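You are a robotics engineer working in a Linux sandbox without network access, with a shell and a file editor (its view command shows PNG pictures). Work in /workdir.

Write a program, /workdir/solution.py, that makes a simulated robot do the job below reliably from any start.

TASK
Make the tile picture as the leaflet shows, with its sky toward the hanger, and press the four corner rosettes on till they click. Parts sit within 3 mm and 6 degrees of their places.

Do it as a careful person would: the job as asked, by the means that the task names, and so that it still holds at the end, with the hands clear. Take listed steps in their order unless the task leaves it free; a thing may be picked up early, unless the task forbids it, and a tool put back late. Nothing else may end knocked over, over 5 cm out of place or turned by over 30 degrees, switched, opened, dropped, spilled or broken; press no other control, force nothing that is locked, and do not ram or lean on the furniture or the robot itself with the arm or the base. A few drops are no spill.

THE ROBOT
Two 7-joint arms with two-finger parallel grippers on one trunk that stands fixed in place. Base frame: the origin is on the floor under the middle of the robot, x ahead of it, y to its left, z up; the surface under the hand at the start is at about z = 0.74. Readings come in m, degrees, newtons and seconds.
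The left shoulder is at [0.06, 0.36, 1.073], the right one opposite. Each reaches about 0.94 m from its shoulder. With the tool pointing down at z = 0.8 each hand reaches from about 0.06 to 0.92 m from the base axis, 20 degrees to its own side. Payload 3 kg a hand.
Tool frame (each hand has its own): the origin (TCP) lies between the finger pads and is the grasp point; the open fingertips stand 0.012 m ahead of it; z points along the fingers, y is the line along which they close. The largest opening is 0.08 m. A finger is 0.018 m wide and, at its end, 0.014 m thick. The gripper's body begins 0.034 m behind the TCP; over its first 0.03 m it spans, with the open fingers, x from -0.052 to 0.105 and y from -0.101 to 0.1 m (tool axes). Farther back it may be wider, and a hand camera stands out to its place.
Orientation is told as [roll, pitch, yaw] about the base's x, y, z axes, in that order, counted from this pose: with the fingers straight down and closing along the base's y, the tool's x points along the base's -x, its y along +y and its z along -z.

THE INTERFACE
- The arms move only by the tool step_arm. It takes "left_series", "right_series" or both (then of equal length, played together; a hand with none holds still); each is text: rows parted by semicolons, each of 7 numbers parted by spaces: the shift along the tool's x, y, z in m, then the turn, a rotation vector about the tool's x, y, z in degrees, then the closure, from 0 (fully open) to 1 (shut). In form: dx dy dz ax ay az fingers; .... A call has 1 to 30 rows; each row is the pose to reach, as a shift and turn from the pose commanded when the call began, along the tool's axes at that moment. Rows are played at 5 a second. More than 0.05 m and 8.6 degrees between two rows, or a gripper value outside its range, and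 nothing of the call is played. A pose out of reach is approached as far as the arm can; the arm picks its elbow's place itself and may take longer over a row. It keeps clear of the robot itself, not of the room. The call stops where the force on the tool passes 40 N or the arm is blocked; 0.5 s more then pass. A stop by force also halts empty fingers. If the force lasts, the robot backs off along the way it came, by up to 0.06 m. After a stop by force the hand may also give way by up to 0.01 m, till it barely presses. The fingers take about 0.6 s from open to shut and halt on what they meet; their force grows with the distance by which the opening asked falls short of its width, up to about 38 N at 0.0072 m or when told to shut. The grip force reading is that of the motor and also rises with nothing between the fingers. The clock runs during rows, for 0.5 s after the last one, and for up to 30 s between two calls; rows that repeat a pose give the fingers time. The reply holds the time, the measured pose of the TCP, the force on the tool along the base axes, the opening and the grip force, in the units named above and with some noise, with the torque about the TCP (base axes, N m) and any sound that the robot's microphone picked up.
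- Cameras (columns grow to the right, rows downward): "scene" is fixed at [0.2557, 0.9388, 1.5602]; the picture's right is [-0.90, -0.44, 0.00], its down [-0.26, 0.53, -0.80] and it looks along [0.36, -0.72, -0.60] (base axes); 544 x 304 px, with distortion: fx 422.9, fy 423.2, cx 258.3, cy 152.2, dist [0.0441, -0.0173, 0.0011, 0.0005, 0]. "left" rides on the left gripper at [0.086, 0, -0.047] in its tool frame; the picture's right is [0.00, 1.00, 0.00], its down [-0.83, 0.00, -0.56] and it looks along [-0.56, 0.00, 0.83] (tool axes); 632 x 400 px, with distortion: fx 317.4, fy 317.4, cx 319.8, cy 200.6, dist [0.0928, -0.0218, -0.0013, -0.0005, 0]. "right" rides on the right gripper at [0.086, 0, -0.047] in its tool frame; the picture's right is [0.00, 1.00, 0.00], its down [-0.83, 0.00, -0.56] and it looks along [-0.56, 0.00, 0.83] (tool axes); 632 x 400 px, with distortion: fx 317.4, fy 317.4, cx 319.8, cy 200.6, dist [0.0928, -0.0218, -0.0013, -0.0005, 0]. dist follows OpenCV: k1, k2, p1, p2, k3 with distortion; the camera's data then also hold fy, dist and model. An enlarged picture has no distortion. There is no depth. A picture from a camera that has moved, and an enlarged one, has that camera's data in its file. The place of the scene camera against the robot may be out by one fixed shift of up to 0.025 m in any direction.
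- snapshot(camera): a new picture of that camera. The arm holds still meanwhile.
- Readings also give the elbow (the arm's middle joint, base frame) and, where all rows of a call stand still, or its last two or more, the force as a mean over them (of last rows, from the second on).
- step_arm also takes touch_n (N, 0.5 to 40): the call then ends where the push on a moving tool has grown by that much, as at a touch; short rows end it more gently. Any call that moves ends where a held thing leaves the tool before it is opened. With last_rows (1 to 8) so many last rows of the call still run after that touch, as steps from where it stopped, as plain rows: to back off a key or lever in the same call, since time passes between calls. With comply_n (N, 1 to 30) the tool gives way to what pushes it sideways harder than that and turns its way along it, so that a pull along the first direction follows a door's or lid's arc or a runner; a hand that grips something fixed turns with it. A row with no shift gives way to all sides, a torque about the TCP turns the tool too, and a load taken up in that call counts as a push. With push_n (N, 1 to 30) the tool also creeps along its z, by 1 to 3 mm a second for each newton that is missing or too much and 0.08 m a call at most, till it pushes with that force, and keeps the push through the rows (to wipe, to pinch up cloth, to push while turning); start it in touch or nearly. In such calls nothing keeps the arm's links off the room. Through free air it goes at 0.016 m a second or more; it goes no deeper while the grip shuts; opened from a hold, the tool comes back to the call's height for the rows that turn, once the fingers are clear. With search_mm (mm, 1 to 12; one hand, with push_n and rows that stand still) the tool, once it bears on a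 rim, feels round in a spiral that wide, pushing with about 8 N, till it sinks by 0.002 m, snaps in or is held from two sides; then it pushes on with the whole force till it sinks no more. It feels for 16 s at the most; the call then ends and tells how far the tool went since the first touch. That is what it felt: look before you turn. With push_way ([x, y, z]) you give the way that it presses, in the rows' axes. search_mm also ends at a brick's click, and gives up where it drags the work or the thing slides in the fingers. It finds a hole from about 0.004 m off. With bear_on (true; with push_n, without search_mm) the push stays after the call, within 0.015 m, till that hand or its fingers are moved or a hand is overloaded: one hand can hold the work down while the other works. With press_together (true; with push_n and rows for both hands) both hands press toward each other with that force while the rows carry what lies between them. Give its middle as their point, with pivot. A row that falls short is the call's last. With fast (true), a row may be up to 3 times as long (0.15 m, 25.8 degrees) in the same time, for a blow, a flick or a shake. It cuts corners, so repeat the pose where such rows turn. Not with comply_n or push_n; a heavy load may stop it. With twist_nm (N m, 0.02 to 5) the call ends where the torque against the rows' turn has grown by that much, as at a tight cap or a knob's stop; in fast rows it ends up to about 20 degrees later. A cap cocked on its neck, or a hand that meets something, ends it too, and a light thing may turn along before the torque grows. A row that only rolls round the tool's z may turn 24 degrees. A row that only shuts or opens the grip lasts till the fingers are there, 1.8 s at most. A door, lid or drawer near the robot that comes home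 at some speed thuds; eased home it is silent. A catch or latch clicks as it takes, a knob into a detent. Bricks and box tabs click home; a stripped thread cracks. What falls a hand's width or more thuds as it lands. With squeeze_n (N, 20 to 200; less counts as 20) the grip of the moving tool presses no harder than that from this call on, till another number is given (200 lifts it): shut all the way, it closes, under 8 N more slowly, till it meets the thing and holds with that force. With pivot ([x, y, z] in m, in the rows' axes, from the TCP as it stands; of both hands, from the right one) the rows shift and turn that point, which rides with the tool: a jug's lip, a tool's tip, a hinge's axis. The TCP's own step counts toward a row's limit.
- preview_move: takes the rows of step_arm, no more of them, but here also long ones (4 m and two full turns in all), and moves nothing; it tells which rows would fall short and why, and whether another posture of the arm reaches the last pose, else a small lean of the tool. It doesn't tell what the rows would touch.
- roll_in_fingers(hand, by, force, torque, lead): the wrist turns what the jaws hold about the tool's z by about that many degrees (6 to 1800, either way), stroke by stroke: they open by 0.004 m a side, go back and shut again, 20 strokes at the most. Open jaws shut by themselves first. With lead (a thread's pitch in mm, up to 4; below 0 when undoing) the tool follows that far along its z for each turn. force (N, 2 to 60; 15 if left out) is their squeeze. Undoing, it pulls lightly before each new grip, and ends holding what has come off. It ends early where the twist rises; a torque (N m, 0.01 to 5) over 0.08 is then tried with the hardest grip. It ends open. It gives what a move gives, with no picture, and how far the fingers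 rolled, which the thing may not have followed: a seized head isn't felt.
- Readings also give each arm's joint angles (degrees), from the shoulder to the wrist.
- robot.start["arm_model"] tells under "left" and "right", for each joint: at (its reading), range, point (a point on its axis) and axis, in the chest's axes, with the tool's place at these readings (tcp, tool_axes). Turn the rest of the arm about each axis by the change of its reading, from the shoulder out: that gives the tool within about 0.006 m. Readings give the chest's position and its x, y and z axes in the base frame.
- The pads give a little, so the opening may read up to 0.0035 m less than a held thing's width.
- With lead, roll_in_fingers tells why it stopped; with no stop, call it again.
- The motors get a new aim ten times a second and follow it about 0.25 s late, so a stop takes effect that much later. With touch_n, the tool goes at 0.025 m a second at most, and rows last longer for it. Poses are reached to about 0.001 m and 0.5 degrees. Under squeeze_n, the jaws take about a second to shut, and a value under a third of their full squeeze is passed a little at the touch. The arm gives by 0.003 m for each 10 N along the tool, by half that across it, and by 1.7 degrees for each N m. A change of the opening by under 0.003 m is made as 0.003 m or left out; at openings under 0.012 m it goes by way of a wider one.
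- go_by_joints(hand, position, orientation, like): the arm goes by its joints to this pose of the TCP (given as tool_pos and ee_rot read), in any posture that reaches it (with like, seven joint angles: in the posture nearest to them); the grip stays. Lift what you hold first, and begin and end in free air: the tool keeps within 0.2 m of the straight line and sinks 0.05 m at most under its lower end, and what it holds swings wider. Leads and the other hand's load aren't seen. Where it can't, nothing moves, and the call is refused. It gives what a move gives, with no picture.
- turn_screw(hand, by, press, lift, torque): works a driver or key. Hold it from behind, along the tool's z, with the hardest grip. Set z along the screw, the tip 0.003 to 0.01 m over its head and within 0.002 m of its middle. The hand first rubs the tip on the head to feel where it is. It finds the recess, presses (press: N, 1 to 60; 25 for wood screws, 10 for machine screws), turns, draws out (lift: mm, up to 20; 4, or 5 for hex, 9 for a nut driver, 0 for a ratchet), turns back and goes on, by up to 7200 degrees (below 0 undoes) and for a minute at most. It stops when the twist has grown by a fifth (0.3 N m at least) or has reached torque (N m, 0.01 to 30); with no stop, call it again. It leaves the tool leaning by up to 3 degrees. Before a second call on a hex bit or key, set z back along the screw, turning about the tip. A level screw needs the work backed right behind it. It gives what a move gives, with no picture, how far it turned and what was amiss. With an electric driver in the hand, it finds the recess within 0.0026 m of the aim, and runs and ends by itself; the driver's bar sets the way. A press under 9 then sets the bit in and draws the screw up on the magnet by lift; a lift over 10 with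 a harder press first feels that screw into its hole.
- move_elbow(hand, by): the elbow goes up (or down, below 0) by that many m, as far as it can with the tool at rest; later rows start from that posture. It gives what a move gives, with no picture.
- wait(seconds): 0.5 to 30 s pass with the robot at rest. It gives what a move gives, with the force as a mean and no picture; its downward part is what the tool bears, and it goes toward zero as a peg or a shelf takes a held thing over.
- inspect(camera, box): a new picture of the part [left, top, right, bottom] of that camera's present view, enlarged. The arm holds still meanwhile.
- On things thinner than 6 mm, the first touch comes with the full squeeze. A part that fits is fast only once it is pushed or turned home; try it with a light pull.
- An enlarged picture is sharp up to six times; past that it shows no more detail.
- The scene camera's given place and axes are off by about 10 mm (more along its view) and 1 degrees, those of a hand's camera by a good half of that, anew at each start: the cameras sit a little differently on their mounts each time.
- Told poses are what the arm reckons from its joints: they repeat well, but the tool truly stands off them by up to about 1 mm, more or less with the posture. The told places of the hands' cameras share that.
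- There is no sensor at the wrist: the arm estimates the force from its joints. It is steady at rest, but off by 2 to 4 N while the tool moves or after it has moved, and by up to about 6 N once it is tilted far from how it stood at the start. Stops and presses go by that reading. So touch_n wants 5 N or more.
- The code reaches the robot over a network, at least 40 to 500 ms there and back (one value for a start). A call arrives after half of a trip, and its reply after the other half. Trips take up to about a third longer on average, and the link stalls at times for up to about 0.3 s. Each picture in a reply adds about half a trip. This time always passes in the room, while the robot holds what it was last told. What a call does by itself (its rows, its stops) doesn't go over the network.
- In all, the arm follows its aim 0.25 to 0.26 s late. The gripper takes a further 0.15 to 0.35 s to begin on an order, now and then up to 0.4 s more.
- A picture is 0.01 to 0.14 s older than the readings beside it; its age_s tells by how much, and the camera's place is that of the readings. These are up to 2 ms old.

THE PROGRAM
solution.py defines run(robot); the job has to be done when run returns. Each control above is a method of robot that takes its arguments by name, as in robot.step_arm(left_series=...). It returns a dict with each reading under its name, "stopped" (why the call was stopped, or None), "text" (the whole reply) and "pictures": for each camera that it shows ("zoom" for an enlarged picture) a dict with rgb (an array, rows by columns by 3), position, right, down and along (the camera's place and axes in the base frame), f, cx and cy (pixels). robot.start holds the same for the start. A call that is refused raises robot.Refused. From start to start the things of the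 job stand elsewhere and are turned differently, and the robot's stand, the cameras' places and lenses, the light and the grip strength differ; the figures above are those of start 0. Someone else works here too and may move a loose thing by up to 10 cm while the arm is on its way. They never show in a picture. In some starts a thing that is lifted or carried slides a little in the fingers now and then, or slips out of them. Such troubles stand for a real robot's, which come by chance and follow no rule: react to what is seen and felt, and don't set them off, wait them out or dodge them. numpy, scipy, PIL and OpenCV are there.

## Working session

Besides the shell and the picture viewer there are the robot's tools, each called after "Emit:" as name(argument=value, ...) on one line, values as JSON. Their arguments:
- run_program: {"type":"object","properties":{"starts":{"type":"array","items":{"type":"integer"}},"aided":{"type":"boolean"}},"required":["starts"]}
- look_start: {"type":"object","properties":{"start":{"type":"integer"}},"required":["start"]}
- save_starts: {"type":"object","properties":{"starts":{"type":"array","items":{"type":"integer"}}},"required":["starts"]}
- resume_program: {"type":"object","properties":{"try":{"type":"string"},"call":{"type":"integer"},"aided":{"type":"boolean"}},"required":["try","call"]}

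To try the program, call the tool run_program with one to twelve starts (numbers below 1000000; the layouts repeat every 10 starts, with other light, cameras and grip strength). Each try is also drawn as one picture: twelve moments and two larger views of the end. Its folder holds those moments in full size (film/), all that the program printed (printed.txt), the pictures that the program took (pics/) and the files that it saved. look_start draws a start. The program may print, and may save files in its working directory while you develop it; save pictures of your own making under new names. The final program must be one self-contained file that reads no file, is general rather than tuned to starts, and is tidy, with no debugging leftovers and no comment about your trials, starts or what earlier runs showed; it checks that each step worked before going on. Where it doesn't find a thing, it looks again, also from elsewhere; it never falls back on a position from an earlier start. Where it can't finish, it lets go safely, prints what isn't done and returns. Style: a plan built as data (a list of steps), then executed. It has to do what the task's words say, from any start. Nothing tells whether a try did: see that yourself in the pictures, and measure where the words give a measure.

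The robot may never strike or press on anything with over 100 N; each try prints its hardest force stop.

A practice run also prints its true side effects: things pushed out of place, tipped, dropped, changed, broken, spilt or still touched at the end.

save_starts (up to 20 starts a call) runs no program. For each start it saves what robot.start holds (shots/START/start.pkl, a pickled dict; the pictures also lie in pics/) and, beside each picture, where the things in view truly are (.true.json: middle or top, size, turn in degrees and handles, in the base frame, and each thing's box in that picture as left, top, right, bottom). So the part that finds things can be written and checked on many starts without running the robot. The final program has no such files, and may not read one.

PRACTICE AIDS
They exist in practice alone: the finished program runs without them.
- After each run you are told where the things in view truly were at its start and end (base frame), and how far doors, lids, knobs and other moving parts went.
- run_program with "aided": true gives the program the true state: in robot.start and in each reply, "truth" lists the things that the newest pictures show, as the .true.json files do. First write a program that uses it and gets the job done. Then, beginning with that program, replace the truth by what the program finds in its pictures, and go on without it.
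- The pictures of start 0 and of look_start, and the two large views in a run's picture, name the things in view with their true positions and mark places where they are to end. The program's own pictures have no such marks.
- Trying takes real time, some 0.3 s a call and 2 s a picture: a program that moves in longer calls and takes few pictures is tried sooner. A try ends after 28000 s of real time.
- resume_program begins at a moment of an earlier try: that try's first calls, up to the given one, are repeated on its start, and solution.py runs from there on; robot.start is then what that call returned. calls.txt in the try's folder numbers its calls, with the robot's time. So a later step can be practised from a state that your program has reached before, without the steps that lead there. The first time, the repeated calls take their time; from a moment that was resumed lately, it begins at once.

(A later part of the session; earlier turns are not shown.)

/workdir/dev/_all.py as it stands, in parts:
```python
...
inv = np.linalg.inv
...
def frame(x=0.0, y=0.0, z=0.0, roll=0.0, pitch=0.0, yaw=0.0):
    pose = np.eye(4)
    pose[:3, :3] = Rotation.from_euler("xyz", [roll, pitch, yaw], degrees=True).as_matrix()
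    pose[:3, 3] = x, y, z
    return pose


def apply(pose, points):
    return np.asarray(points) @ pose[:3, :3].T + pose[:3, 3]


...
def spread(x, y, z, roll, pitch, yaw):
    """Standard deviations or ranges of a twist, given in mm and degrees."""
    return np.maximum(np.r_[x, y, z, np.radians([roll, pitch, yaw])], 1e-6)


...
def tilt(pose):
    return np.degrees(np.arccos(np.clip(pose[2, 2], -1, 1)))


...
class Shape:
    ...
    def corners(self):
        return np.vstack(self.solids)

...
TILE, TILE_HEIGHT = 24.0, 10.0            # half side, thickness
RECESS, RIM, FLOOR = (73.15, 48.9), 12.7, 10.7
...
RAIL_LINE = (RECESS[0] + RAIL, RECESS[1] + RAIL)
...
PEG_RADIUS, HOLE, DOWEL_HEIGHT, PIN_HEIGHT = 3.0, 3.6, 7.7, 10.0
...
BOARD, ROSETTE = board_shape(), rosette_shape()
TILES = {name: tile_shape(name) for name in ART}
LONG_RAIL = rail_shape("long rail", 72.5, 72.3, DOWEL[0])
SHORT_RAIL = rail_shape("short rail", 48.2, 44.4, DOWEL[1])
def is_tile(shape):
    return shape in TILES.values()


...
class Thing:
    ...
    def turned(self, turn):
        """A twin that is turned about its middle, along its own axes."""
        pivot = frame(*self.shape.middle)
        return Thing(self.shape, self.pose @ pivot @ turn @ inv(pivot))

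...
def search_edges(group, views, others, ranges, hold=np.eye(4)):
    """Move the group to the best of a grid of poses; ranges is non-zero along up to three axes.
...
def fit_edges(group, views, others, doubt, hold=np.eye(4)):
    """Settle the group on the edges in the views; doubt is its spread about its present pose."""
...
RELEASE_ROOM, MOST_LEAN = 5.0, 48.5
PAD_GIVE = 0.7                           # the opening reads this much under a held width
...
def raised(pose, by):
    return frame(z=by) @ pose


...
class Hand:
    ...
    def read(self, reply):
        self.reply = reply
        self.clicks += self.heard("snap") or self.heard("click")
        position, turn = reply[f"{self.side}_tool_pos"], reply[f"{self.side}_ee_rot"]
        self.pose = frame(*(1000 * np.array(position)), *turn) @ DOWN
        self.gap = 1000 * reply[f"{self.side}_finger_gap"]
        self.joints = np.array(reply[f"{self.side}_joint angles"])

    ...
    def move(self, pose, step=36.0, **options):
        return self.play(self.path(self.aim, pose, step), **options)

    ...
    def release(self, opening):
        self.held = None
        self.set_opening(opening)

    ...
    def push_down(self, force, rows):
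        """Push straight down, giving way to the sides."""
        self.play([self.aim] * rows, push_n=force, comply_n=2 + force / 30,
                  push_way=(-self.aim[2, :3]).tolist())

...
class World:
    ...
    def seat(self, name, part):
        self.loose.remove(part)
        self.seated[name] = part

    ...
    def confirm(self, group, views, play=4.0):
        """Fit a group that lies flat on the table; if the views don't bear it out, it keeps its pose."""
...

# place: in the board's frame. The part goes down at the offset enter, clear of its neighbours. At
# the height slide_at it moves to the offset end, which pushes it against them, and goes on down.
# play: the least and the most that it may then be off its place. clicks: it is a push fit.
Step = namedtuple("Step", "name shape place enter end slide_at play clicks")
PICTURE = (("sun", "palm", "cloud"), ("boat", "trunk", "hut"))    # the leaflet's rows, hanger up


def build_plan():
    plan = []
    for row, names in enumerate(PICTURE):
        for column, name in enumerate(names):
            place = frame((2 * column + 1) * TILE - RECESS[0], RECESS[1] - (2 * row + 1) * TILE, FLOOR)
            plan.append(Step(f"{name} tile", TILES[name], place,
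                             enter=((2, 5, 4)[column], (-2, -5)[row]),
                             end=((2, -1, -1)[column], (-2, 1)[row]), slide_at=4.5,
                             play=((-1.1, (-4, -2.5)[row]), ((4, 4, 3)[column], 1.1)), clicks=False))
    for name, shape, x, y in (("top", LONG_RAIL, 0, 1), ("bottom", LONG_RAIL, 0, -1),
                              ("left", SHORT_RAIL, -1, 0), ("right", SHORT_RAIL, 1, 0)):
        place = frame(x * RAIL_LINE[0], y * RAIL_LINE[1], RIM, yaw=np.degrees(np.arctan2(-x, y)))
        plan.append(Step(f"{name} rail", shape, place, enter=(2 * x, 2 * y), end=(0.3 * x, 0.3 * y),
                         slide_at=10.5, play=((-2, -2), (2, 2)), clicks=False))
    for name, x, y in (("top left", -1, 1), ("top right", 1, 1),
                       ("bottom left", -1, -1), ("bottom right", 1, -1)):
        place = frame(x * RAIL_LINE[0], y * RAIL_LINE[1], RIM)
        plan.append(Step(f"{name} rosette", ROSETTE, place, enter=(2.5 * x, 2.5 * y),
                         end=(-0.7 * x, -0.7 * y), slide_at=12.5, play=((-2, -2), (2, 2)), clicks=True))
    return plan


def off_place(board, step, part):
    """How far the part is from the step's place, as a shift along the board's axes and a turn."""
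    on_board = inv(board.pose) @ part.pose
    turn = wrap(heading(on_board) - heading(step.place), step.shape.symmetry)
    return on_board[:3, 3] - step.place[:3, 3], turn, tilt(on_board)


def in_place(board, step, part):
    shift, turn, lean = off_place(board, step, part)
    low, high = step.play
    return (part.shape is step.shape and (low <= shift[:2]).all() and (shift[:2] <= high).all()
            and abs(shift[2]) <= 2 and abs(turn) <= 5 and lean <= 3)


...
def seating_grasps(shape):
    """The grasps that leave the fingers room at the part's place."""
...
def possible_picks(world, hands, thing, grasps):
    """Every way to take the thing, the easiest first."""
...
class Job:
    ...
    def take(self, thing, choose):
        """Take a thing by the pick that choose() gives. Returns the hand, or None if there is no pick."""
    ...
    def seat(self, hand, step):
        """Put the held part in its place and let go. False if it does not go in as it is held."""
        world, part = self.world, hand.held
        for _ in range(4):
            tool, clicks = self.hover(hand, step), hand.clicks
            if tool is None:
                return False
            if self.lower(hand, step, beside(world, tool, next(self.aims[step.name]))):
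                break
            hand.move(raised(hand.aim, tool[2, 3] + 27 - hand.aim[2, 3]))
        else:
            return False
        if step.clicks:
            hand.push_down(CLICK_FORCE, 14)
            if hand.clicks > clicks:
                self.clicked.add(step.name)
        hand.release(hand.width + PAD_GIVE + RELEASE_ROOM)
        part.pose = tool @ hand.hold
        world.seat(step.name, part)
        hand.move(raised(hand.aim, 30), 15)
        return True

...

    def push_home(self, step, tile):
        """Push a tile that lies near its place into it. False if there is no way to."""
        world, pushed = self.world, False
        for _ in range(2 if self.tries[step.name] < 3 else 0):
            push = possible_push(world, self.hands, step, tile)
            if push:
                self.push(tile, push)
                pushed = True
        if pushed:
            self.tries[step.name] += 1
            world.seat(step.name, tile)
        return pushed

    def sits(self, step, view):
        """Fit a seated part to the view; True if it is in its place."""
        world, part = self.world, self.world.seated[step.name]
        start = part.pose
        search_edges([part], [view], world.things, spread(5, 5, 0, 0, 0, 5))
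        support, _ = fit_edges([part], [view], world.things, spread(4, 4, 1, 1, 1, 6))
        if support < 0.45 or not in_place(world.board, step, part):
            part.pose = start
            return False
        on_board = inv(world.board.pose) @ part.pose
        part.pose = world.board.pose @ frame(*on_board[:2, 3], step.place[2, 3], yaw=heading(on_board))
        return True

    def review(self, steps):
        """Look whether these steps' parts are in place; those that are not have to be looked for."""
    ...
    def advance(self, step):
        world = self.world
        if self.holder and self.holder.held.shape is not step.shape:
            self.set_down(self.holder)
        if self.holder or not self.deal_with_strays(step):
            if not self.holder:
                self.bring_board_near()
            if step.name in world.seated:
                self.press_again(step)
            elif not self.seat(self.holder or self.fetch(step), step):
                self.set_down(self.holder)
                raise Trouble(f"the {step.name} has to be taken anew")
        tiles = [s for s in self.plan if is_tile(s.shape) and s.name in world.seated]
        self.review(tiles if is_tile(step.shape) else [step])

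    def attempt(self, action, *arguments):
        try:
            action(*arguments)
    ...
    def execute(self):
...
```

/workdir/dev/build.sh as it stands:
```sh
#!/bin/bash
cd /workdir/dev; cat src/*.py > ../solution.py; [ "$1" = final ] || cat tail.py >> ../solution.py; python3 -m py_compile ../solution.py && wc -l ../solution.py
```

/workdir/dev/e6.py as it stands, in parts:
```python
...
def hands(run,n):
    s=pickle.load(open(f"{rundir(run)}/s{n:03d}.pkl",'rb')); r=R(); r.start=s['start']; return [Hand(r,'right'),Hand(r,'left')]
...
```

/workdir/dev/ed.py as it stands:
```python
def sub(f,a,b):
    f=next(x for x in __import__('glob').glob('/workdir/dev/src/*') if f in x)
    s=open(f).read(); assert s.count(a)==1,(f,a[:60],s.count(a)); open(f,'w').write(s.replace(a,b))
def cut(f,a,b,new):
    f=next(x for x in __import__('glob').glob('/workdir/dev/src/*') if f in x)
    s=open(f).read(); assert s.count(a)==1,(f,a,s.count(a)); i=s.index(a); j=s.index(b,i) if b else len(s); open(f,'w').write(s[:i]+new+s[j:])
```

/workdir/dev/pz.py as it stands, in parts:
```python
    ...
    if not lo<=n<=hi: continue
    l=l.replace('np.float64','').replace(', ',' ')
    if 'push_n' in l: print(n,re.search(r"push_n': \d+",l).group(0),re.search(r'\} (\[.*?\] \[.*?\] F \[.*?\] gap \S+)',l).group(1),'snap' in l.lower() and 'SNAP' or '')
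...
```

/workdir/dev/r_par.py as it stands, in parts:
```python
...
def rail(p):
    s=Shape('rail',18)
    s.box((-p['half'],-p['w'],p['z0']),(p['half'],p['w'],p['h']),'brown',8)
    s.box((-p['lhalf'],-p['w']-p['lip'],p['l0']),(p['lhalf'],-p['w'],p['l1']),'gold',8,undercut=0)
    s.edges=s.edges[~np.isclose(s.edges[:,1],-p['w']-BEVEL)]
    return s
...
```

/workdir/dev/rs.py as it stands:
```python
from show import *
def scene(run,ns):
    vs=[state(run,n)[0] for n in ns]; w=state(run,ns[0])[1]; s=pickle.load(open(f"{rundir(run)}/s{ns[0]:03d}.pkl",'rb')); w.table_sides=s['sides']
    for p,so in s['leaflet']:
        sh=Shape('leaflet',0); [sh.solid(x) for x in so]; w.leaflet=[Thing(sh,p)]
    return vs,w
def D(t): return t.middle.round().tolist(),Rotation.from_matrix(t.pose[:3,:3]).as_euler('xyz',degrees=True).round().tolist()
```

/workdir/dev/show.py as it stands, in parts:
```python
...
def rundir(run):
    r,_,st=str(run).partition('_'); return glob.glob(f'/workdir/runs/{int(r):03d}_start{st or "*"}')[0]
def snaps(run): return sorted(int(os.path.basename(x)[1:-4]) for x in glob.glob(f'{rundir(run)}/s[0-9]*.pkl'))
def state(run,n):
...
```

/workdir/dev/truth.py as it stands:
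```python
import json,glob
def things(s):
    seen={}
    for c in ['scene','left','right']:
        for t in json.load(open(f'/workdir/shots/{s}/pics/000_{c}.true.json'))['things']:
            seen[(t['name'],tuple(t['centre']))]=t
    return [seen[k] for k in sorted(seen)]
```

Emit:
resume_program(try="020_start37", call=626, aided=true)

```text
start 37: the program ran to its end; ended at 1455 s after 12 calls; force stops 0; side effects: none; picture: runs/024_start37/film.png
truly, at the start (base frame, m): backing board middle [0.798, -0.11, 0.751], turned 41.0 degrees; sun tile middle [0.614, -0.04, 0.745], turned -9.0 degrees; palm tile middle [0.651, 0.272, 0.745], turned 21.0 degrees; cloud tile middle [0.571, 0.273, 0.745], turned 165.0 degrees; boat tile middle [0.654, 0.106, 0.745], turned -81.0 degrees; trunk tile middle [0.724, 0.445, 0.745], turned -119.0 degrees; hut tile middle [0.803, 0.29, 0.745], turned -24.0 degrees; long frame rail middle [0.611, -0.211, 0.749], turned 75.0 degrees; long frame rail middle [0.634, -0.372, 0.749], turned 47.0 degrees; short frame rail middle [0.835, -0.282, 0.749], turned 168.0 degrees; short frame rail middle [0.863, -0.422, 0.749], turned -154.0 degrees; corner rosette middle [0.681, 0.352, 0.756], turned -64.0 degrees; corner rosette middle [0.782, 0.1, 0.756], turned 32.0 degrees; corner rosette middle [0.8, 0.205, 0.756], turned 151.0 degrees; corner rosette middle [0.903, 0.21, 0.756], turned -136.0 degrees
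truly, at the end (base frame, m): backing board middle [0.687, -0.154, 0.751], turned 40.0 degrees; sun tile middle [0.642, -0.175, 0.756], turned 40.0 degrees; palm tile middle [0.678, -0.144, 0.756], turned 40.0 degrees; cloud tile middle [0.715, -0.113, 0.756], turned 40.0 degrees; boat tile middle [0.672, -0.212, 0.756], turned 40.0 degrees; trunk tile middle [0.709, -0.181, 0.756], turned 40.0 degrees; hut tile middle [0.746, -0.15, 0.756], turned 40.0 degrees; long frame rail middle [0.732, -0.207, 0.762], turned -140.0 degrees; long frame rail middle [0.657, -0.119, 0.762], turned 40.0 degrees; short frame rail middle [0.632, -0.216, 0.762], turned 130.0 degrees; short frame rail middle [0.759, -0.109, 0.767], turned -52.0 degrees; corner rosette middle [0.593, -0.172, 0.769], turned 39.0 degrees; corner rosette middle [0.8, 0.205, 0.756], turned 151.0 degrees; corner rosette middle [0.903, 0.21, 0.756], turned -136.0 degrees; leaflet middle [1.063, -0.012, 0.873], turned -84.0 degrees
```

```bash
cd /workdir/dev; grep -v "snapshot\|sits ('\(top\|bottom\|left\) rail" ../runs/024_start37/log.txt | sed "s/np.float64//g; s/, / /g; s/ J \[[^]]*\]//; s/'comply_n[^}]*}/}/; s/\['stops.*//" | grep -v "TRUTH.*\(tile\|long\|rosette\|board\)" | cut -c1-160
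```

```text
   #622 1427.8 r 4 {'push_n': 5 } [591.9 -171.6 786.6] [-0.2 0.3 -169.6] F [-0.5 0.2 6.4] gap 27.2 
   #623 1429.8 r 3  [591.7 -171.4 786.7] [-0.2 0.3 -169.5] F [-0.7 -0.5 0.7] gap 42.4 
   #624 1431.2 r 4  [590.9 -171.7 813.5] [-0.3 0.1 -169.9] F [-0.1 0.8 -1.4] gap 42.4 
   #625 1433.2 r 7  [682.1 -164.5 895.8] [0.0 12.0 -169.8] F [-0.5 0.1 1.4] gap 42.4 
  TRUTH {'name': 'short frame rail' 'centre': [0.632 -0.216 0.762] 'yaw': 130.0 'tilt': 0 'foot_top_z': [0.753 0.771]}
  TRUTH {'name': 'short frame rail' 'centre': [0.759 -0.109 0.767] 'yaw': -52.0 'tilt': 9 'foot_top_z': [0.753 0.782]}
  TRUTH {'name': 'leaflet' 'centre': [1.063 -0.012 0.873] 'yaw': -84.0 'tilt': 0 'foot_top_z': [0.74 1.005]}
< confirm board True [0.84 0.66] [695.0 -161.3 738.1 -0.1 -0.1 40.4]
< sits ('right rail' False 0.47 [-0.45 0.53 -0.0] -0.8 0.0) 0.1s
< sits ('top left rosette' True 0.86 [-0.05 -0.39 -0.0] -0.5 0.0) 0.0s
   #627 1439.5 r 20  [690.2 -170.7 895.2] [0.1 11.9 47.7] F [1.0 0.0 1.0] gap 42.4 
   #628 1443.9 r 19  [696.9 -174.5 895.6] [0.0 12.1 -79.9] F [0.0 -0.6 0.3] gap 42.4 
< confirm board True [0.82 0.69] [694.3 -162.2 738.0 0.1 -0.0 40.3]
< sits ('right rail' False 0.36 [-0.45 0.53 -0.0] -0.8 0.0) 0.1s
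< sits ('top left rosette' True 0.85 [-0.22 -0.22 0.0] -1.2 0.0) 0.0s
   #630 1449.4 r 16  [707.4 -160.0 895.2] [0.2 12.0 10.2] F [-0.7 0.0 0.7] gap 42.4 
< confirm board True [0.8 0.7] [695.1 -162.5 738.4 -0.2 0.2 40.3]
< sits ('right rail' True 0.42 [-0.43 -0.66 -0.0] -0.6 0.0) 0.1s
< sits ('top left rosette' False 0.0 [-0.0 0.0 -0.0] 0.0 0.0) 0.0s
   #632 1454.7 r 16  [693.2 -149.4 895.3] [-0.1 12.1 100.2] F [1.4 -0.1 -1.1] gap 42.4 
< confirm board True [0.8 0.64] [695.7 -161.7 738.4 -0.1 0.1 40.4]
< sits ('right rail' False 0.34 [-0.45 0.53 -0.0] -0.8 0.0) 0.1s
< sits ('top left rosette' True 0.85 [-0.38 -0.41 -0.0] -0.9 0.0) 0.0s
```

```bash
cd /workdir/dev; python3 - <<'E'
import glob,re,numpy as np,collections
v=collections.defaultdict(list)
for f in sorted(glob.glob('/workdir/runs/016_start*/log.txt')+glob.glob('/workdir/runs/020_start*/log.txt')):
    for l in open(f):
        m=re.match(r"< sits \('.* (\w+)', (\w+), ([\d.]+), \[(.*?)\], (\S+),",l)
        if m and m.group(2)=='True': v[m.group(1)].append((float(m.group(3)),abs(float(m.group(5))),max(abs(np.array(eval(m.group(4))[:2])))))
for k,a in v.items():
    a=np.array(a); print(k,len(a),'support',np.sort(a[:,0])[:8],np.quantile(a[:,0],[.05,.25,.5]),'turn',np.sort(a[:,1])[-4:],'shift',np.sort(a[:,2])[-4:])
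E
export OMP_NUM_THREADS=1; cat > e8.py <<'E'
from rs import *
plan=build_plan()
def tst(run,n,names):
    v,w,held,tool,h=state(run,n); w.confirm(w.assembly,[v],8); out=[]
    for s in plan:
        if s.name in names and s.name in w.seated:
            p=w.seated[s.name]; start=p.pose; r=[]
            L=s.shape.corners[:,0].max()
            for side in (0,-1,1):
                a=np.degrees(np.arctan2(DOWEL_HEIGHT,L+s.shape.holes[1]))*side
                p.pose=start@frame(x=side*L)@frame(pitch=a)@frame(x=-side*L)
                search_edges([p],[v],w.things,spread(5,5,0,0,0,5)); sup,_=fit_edges([p],[v],w.things,spread(4,4,1,1,1,6)); r.append((round(float(sup),2),round(float(tilt(p.pose)))))
            p.pose=start; out.append(r)
    return out
for n in snaps('24_37'): print(n,tst('24_37',n,['right rail']))
d=[]
for run in ('20_35','20_37','20_33','20_34','20_39'):
    L=open(rundir(run)+'/log.txt').read().split('\n'); ns=[]
    for i,l in enumerate(L):
        if 'snapshot' in l and L[i+2].startswith('< sits'): ns.append(int(l.split('#')[1].split()[0]))
    for n in ns[-6:]:
        for r in tst(run,n,['top rail','bottom rail','left rail','right rail']): d.append((round(max([a for a,t in r[1:] if t>3] or [0])-r[0][0],2),r[0][0]))
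print(len(d),sorted(d)[-8:],sorted(x[1] for x in d)[:8])
E
python3 e8.py
```

```text
tile 1014 support [0.76 0.76 0.76 0.77 0.77 0.78 0.78 0.78] [0.8765 0.94   0.96  ] turn [2.4 2.6 2.6 2.6] shift [3.74 3.89 3.92 3.92]
rail 278 support [0.4  0.42 0.43 0.43 0.46 0.47 0.49 0.49] [0.5885 0.67   0.73  ] turn [0.8 0.8 0.8 0.8] shift [1.25 1.32 1.43 1.72]
rosette 64 support [0.77 0.77 0.78 0.78 0.79 0.79 0.79 0.81] [0.7815 0.84   0.87  ] turn [2.8 2.9 4.1 4.1] shift [0.91 0.93 1.01 1.62]
626 [[(0.63, 1), (0.68, 6), (0.74, 6)]]
629 [[(0.76, 0), (0.69, 5), (0.77, 5)]]
631 [[(0.51, 1), (0.51, 6), (0.71, 5)]]
633 [[(0.61, 0), (0.53, 5), (0.69, 6)]]
101 [(0.0, 0.61), (0.0, 0.63), (0.0, 0.67), (0.0, 0.83), (0.01, 0.67), (0.02, 0.65), (0.03, 0.82), (0.04, 0.67)] [0.52, 0.61, 0.63, 0.63, 0.63, 0.64, 0.65, 0.66]
```

```bash
cd /workdir/dev; export OMP_NUM_THREADS=1; cat > e7.py <<'E'
from ed import *
sub('70_job','''                self.clicked.add(step.name)
        hand.release(hand.width + PAD_GIVE + RELEASE_ROOM)
''','''                self.clicked.add(step.name)
            hand.push_down(5, 4)
        hand.release(hand.width + PAD_GIVE + RELEASE_ROOM * (3 if step.clicks else 1))
''')
sub('70_job','''        start = part.pose
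        search_edges([part], [view], world.things, spread(5, 5, 0, 0, 0, 5))
        support, _ = fit_edges([part], [view], world.things, spread(4, 4, 1, 1, 1, 6))
''','''        start, fits = part.pose, []
        for pose in [start, *cocked(part)]:
            part.pose = pose
            search_edges([part], [view], world.things, spread(5, 5, 0, 0, 0, 7 if step.clicks else 5))
            support, _ = fit_edges([part], [view], world.things, spread(4, 4, 1, 1, 1, 6))
            fits.append((support - 0.06 * (pose is not start), part.pose))
        support, part.pose = max(fits, key=lambda fit: fit[0])
''')
sub('60_plan','''            and abs(shift[2]) <= 2 and abs(turn) <= 5 and lean <= 3)
''','''            and abs(shift[2]) <= 2 and abs(turn) <= step.turn and lean <= 3)


def cocked(rail):
    """The poses of a seated rail if one of its holes had missed the dowel."""
    for x in rail.shape.holes:
        end = frame(-np.sign(x) * rail.shape.corners[:, 0].max())
        slope = np.degrees(np.arctan(DOWEL_HEIGHT / (end[0, 3] - x)))
        yield rail.pose @ end @ frame(pitch=slope) @ inv(end)
''')
cut('60_plan','# place: in the board','def off_place','''# place: in the board's frame. The part goes down at the offset enter, clear of its neighbours. At
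# the height slide_at it moves to the offset end, which pushes it against them, and goes on down.
# play, turn: the least and the most that it may then be off its place, and how far it may be turned.
# clicks: it is a push fit, and can be turned on its pin afterwards.
Step = namedtuple("Step", "name shape place enter end slide_at play turn clicks")
PICTURE = (("sun", "palm", "cloud"), ("boat", "trunk", "hut"))    # the leaflet's rows, hanger up


def build_plan():
    plan = []
    for row, names in enumerate(PICTURE):
        for column, name in enumerate(names):
            place = frame((2 * column + 1) * TILE - RECESS[0], RECESS[1] - (2 * row + 1) * TILE, FLOOR)
            plan.append(Step(f"{name} tile", TILES[name], place,
                             enter=((2, 5, 4)[column], (-2, -5)[row]),
                             end=((2, -1, -1)[column], (-2, 1)[row]), slide_at=4.5,
                             play=((-1.1, (-4, -2.5)[row]), ((4, 4, 3)[column], 1.1)), turn=4.5,
                             clicks=False))
    for name, shape, x, y in (("top", LONG_RAIL, 0, 1), ("bottom", LONG_RAIL, 0, -1),
                              ("left", SHORT_RAIL, -1, 0), ("right", SHORT_RAIL, 1, 0)):
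        place = frame(x * RAIL_LINE[0], y * RAIL_LINE[1], RIM, yaw=np.degrees(np.arctan2(-x, y)))
        plan.append(Step(f"{name} rail", shape, place, enter=(2 * x, 2 * y), end=(0.3 * x, 0.3 * y),
                         slide_at=10.5, play=((-2, -2), (2, 2)), turn=2, clicks=False))
    for name, x, y in (("top left", -1, 1), ("top right", 1, 1),
                       ("bottom left", -1, -1), ("bottom right", 1, -1)):
        place = frame(x * RAIL_LINE[0], y * RAIL_LINE[1], RIM)
        plan.append(Step(f"{name} rosette", ROSETTE, place, enter=(2.5 * x, 2.5 * y),
                         end=(-0.7 * x, -0.7 * y), slide_at=12.5, play=((-2, -2), (2, 2)), turn=12,
                         clicks=True))
    return plan


''')
sub('70_job','''    def push_home(self, step, tile):''','''    def square_up(self, step):
        """Turn a rosette on its pin, until it is square with the frame."""
        world, part = self.world, self.world.seated[step.name]
        for _ in range(2):
            turn = off_place(world.board, step, part)[1]
            picks = possible_picks(world, self.hands, part, seating_grasps(part.shape))
            if abs(turn) < 2.5 or not picks:
                return
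            hand = self.take(part, lambda: picks[0])
            hand.held, part.pose = None, part.pose @ frame(yaw=-turn)
            hand.move(part.pose @ inv(hand.hold))
            hand.release(picks[0].opening)
            hand.move(raised(hand.aim, 30), 15)
            self.review([step])

    def push_home(self, step, tile):''')
sub('70_job','''        self.review(tiles if is_tile(step.shape) else [step])
''','''        self.review(tiles if is_tile(step.shape) else [step])
        if step.name in self.clicked:
            self.square_up(step)
''')
E
python3 e7.py; ./build.sh; python3 - <<'E'
from rs import *
t=Thing(SHORT_RAIL,np.eye(4))
for p in cocked(t): print(apply(p,[(-48.2,0,0),(-29.35,0,0),(29.35,0,0),(48.2,0,0)])[:,2].round(1))
E
cat > /tmp/t.py <<'E'
def test(j):
    h=j.hands[0]; part=h.held; step=[s for s in j.plan if s.name=='top left rosette'][0]
    h.push_down(5,4); part.pose=j.world.board.pose@step.place; h.held=None; h.move(h.aim@frame(yaw=7)); h.release(42); j.world.seat(step.name,part); j.clicked.add(step.name)
    h.move(raised(h.aim,30),15)
    j.review([step]); j.square_up(step)
    j.up_to_date=False
    j.execute()
E
python3 mkresume.py 20_37 621 /tmp/t.py
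```

```text
2361 ../solution.py
[9.5 7.7 1.9 0. ]
[0.  1.9 7.7 9.5]
2361 ../solution.py
```

Emit:
resume_program(try="020_start37", call=626, aided=true)

```text
start 37: the program ran to its end; ended at 1830 s after 166 calls; force stops 0; side effects: none; picture: runs/025_start37/film.png
truly, at the start (base frame, m): backing board middle [0.798, -0.11, 0.751], turned 41.0 degrees; sun tile middle [0.614, -0.04, 0.745], turned -9.0 degrees; palm tile middle [0.651, 0.272, 0.745], turned 21.0 degrees; cloud tile middle [0.571, 0.273, 0.745], turned 165.0 degrees; boat tile middle [0.654, 0.106, 0.745], turned -81.0 degrees; trunk tile middle [0.724, 0.445, 0.745], turned -119.0 degrees; hut tile middle [0.803, 0.29, 0.745], turned -24.0 degrees; long frame rail middle [0.611, -0.211, 0.749], turned 75.0 degrees; long frame rail middle [0.634, -0.372, 0.749], turned 47.0 degrees; short frame rail middle [0.835, -0.282, 0.749], turned 168.0 degrees; short frame rail middle [0.863, -0.422, 0.749], turned -154.0 degrees; corner rosette middle [0.681, 0.352, 0.756], turned -64.0 degrees; corner rosette middle [0.782, 0.1, 0.756], turned 32.0 degrees; corner rosette middle [0.8, 0.205, 0.756], turned 151.0 degrees; corner rosette middle [0.903, 0.21, 0.756], turned -136.0 degrees
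truly, at the end (base frame, m): backing board middle [0.687, -0.155, 0.751], turned 40.0 degrees; cloud tile middle [0.714, -0.114, 0.756], turned 40.0 degrees; boat tile middle [0.671, -0.213, 0.756], turned 40.0 degrees; trunk tile middle [0.708, -0.182, 0.756], turned 40.0 degrees; hut tile middle [0.745, -0.151, 0.756], turned 40.0 degrees; long frame rail middle [0.731, -0.208, 0.762], turned -140.0 degrees; long frame rail middle [0.656, -0.12, 0.762], turned 40.0 degrees; short frame rail middle [0.631, -0.216, 0.762], turned 130.0 degrees; short frame rail middle [0.756, -0.111, 0.762], turned -50.0 degrees; corner rosette middle [0.719, -0.065, 0.769], turned 41.0 degrees; corner rosette middle [0.668, -0.262, 0.769], turned -140.0 degrees; corner rosette middle [0.795, -0.155, 0.769], turned 130.0 degrees
Setback: the right rail does not sit right.
The picture is made and its rosettes are pressed on.
```

```bash
cd /workdir/dev; grep "^!!\|^< take (\|^< sits ('\(right rail\|.*rosette\)\|^< search\|TRUTH.*short\|snap'\|Error\|File" ../runs/025_start37/log.txt | sed "s/np.float64//g; s/, / /g; s/ J \[[^]]*\]//; s/'comply_n[^}]*}/}/; s/\['stops.*//" | cut -c1-140
```

```text
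  TRUTH {'name': 'short frame rail' 'centre': [0.632 -0.216 0.762] 'yaw': 130.0 'tilt': 0 'foot_top_z': [0.753 0.771]}
  TRUTH {'name': 'short frame rail' 'centre': [0.759 -0.109 0.767] 'yaw': -52.0 'tilt': 9 'foot_top_z': [0.753 0.782]}
< sits ('top left rosette' True 0.89 [-0.01 -0.37 -0.0] -5.0 0.0) 0.1s
< take ('rosette' 'right' [0.3 0.2 32.9 0.0 -0.0 30.0] 27.599999999999998 'tool' [593.3 -170.0 783.3 -0.1 0.0 65.3]) 0.1s
< sits ('top left rosette' True 0.84 [-0.35 -0.36 0.0] -1.9 0.0) 0.0s
< sits ('right rail' False 0.37 [-0.45 0.53 -0.0] -0.8 0.0) 0.2s
< sits ('right rail' False 0.39 [-0.45 0.53 -0.0] -0.8 0.0) 0.2s
< sits ('right rail' False 0.46 [-0.45 0.53 -0.0] -0.8 0.0) 0.2s
< search [([759.8 -107.2 756.3 -3.9 4.6 -51.8] 'tilt 6')] 33.5s
< take ('short rail' 'right' [-0.2 -1.6 22.3 0.0 -0.0 180.0] 22.4 'tool' [760.8 -108.5 778.6 4.0 -4.6 128.0]) 0.2s
  TRUTH {'name': 'short frame rail' 'centre': [0.758 -0.109 0.788] 'yaw': -50.0 'tilt': 2 'foot_top_z': [0.779 0.798]}
  TRUTH {'name': 'short frame rail' 'centre': [0.757 -0.11 0.762] 'yaw': -50.0 'tilt': 0 'foot_top_z': [0.753 0.771]}
< sits ('right rail' True 0.76 [-0.14 -0.3 -0.0] 0.3 0.0) 0.2s
< take ('rosette' 'left' [-0.0 0.7 30.4 0.0 -0.0 -90.0] 27.599999999999998 'tool' [781.9 99.4 769.8 -0.2 -0.1 -57.6]) 5.3s
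< take ('rosette' 'right' [0.1 0.1 32.7 0.0 -0.0 30.0] 27.599999999999998 'tool' [711.6 54.3 771.0 -0.1 -0.0 60.5]) 0.8s
   #714 1663.1 r 14 {'push_n': 30.0 } [720.4 -62.5 786.8] [-0.4 -0.5 69.4] F [-2.7 -1.1 30.3] gap 27.2 ['heard: snap']
< sits ('top right rosette' True 0.91 [-0.19 -0.3 -0.0] -0.5 0.0) 0.0s
< take ('rosette' 'left' [-0.1 -0.2 30.0 0.0 0.0 60.0] 27.599999999999998 'tool' [800.3 204.4 769.4 -0.0 -0.4 -59.4]) 4.7s
< take ('rosette' 'right' [0.1 -0.1 32.2 -0.0 0.0 -30.0] 27.599999999999998 'tool' [667.0 113.8 770.4 0.0 -0.1 120.4]) 0.7s
   #748 1745.1 r 14 {'push_n': 30.0 } [669.0 -261.9 783.1] [0.3 0.6 -79.0] F [-2.2 0.5 28.3] gap 27.6 ['heard: snap']
< sits ('bottom left rosette' True 0.86 [0.03 0.07 0.0] -0.1 0.0) 0.0s
< take ('rosette' 'left' [-1.2 2.1 29.7 -0.0 -23.8 -60.0] 27.599999999999998 'tool' [901.4 209.5 769.3 -0.2 -24.1 -16.0]) 2.4s
< take ('rosette' 'right' [-0.0 -0.1 31.8 0.0 -0.0 60.0] 27.599999999999998 'tool' [710.9 53.9 770.1 0.0 -0.0 90.9]) 0.8s
   #780 1816.6 r 14 {'push_n': 30.0 } [796.0 -153.9 783.3] [0.4 -0.2 11.0] F [-1.3 0.4 29.5] gap 27.6 ['heard: snap']
< sits ('bottom right rosette' True 0.87 [-0.07 -0.03 0.0] -0.1 0.0) 0.0s
```

```bash
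cd /workdir/dev; export OMP_NUM_THREADS=1 OPENBLAS_NUM_THREADS=1; cp -r src src_v6; ./build.sh; (timeout 500 python3 mock.py "range(0,10,2)" "dict(jitter=1,moves=2,topple=0.4)" q > o0.txt 2>&1 & sleep 3; timeout 500 python3 mock.py "range(1,10,2)" "dict(jitter=1,moves=2)" q > o1.txt 2>&1; wait); tail -6 o0.txt | cut -c1-200; tail -6 o1.txt | cut -c1-200; ./build.sh; tail -3 ../solution.py | cut -c1-120
```

```text
2361 ../solution.py
0 OK 18s board 30mm 18 
2 OK 43s board 92mm 35 
4 OK 69s board 20mm 42 
6 FAIL bottom left rosette: the fingers cannot get at the rosette 37s board 106mm 32 board:r sun:l sun:r palm:l palm:r cloud:l/L18 cloud:r boat:l trunk:r hut:r long:r long:r [TOPPLE 180] short:r/L138/
8 OK 24s board 20mm 29 
1 OK 28s board 42mm 20 
3 OK 36s board 40mm 21 
5 OK 21s board 64mm 19 
7 OK 33s board 118mm 24 
9 OK 32s board 41mm 20 
2361 ../solution.py
    try: _run(_R(robot))
    except Exception: L(_tb.format_exc()); print(_tb.format_exc()[-600:])
    print('real %.0f s, cpu %.0f s'%(_tm.time()-t0,_tm.process_time()),'left:',[s.name for s in _S['job'].steps_left])
```

```bash
cd /workdir/dev; ls; ls ../ ; cat build.sh; wc -l src/*.py ../solution.py; diff -r src src_v6 && echo same
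```

```text
_all.py
art.py
art_boat.npy
art_cloud.npy
art_hut.npy
art_palm.npy
art_sun.npy
art_trunk.npy
bad0.pkl
bad3.pkl
base.py
boardgeo.py
build.sh
c1.pkl
c2.pkl
cal0.pkl
collect.py
collect2.py
crop.py
d1.pkl
d2.pkl
dig.py
drops.py
e1.py
e2.py
e3.py
e4.py
e5.py
e6.py
e7.py
e8.py
ed.py
far.py
far2.py
leaf.png
leaftop.png
lib.py
look.py
m.png
m1.txt
m2.txt
mkresume.py
mock.py
mont.py
o0.txt
o1.txt
parts.png
pz.py
r_board.py
r_par.py
r_tile.py
refine.py
rs.py
sheet.py
sheet0.png
sheet1.png
sheet2.png
show.py
src
src_v1
src_v2
src_v3
src_v4
src_v5
src_v6
stress.py
t1.py
t_cap.py
t_det.py
t_drop.py
t_fall.py
t_hole.py
t_pal.py
t_sc.py
t_ways.py
tail.py
truth.py
vis.py
__pycache__
dev
pics
runs
shots
solution.py
start0
#!/bin/bash
cd /workdir/dev; cat src/*.py > ../solution.py; [ "$1" = final ] || cat tail.py >> ../solution.py; python3 -m py_compile ../solution.py && wc -l ../solution.py
    87 src/10_geometry.py
   288 src/20_kit.py
   378 src/30_vision.py
   192 src/40_hands.py
   311 src/50_world.py
   437 src/60_plan.py
   554 src/70_job.py
  2361 ../solution.py
  4608 total
same
```

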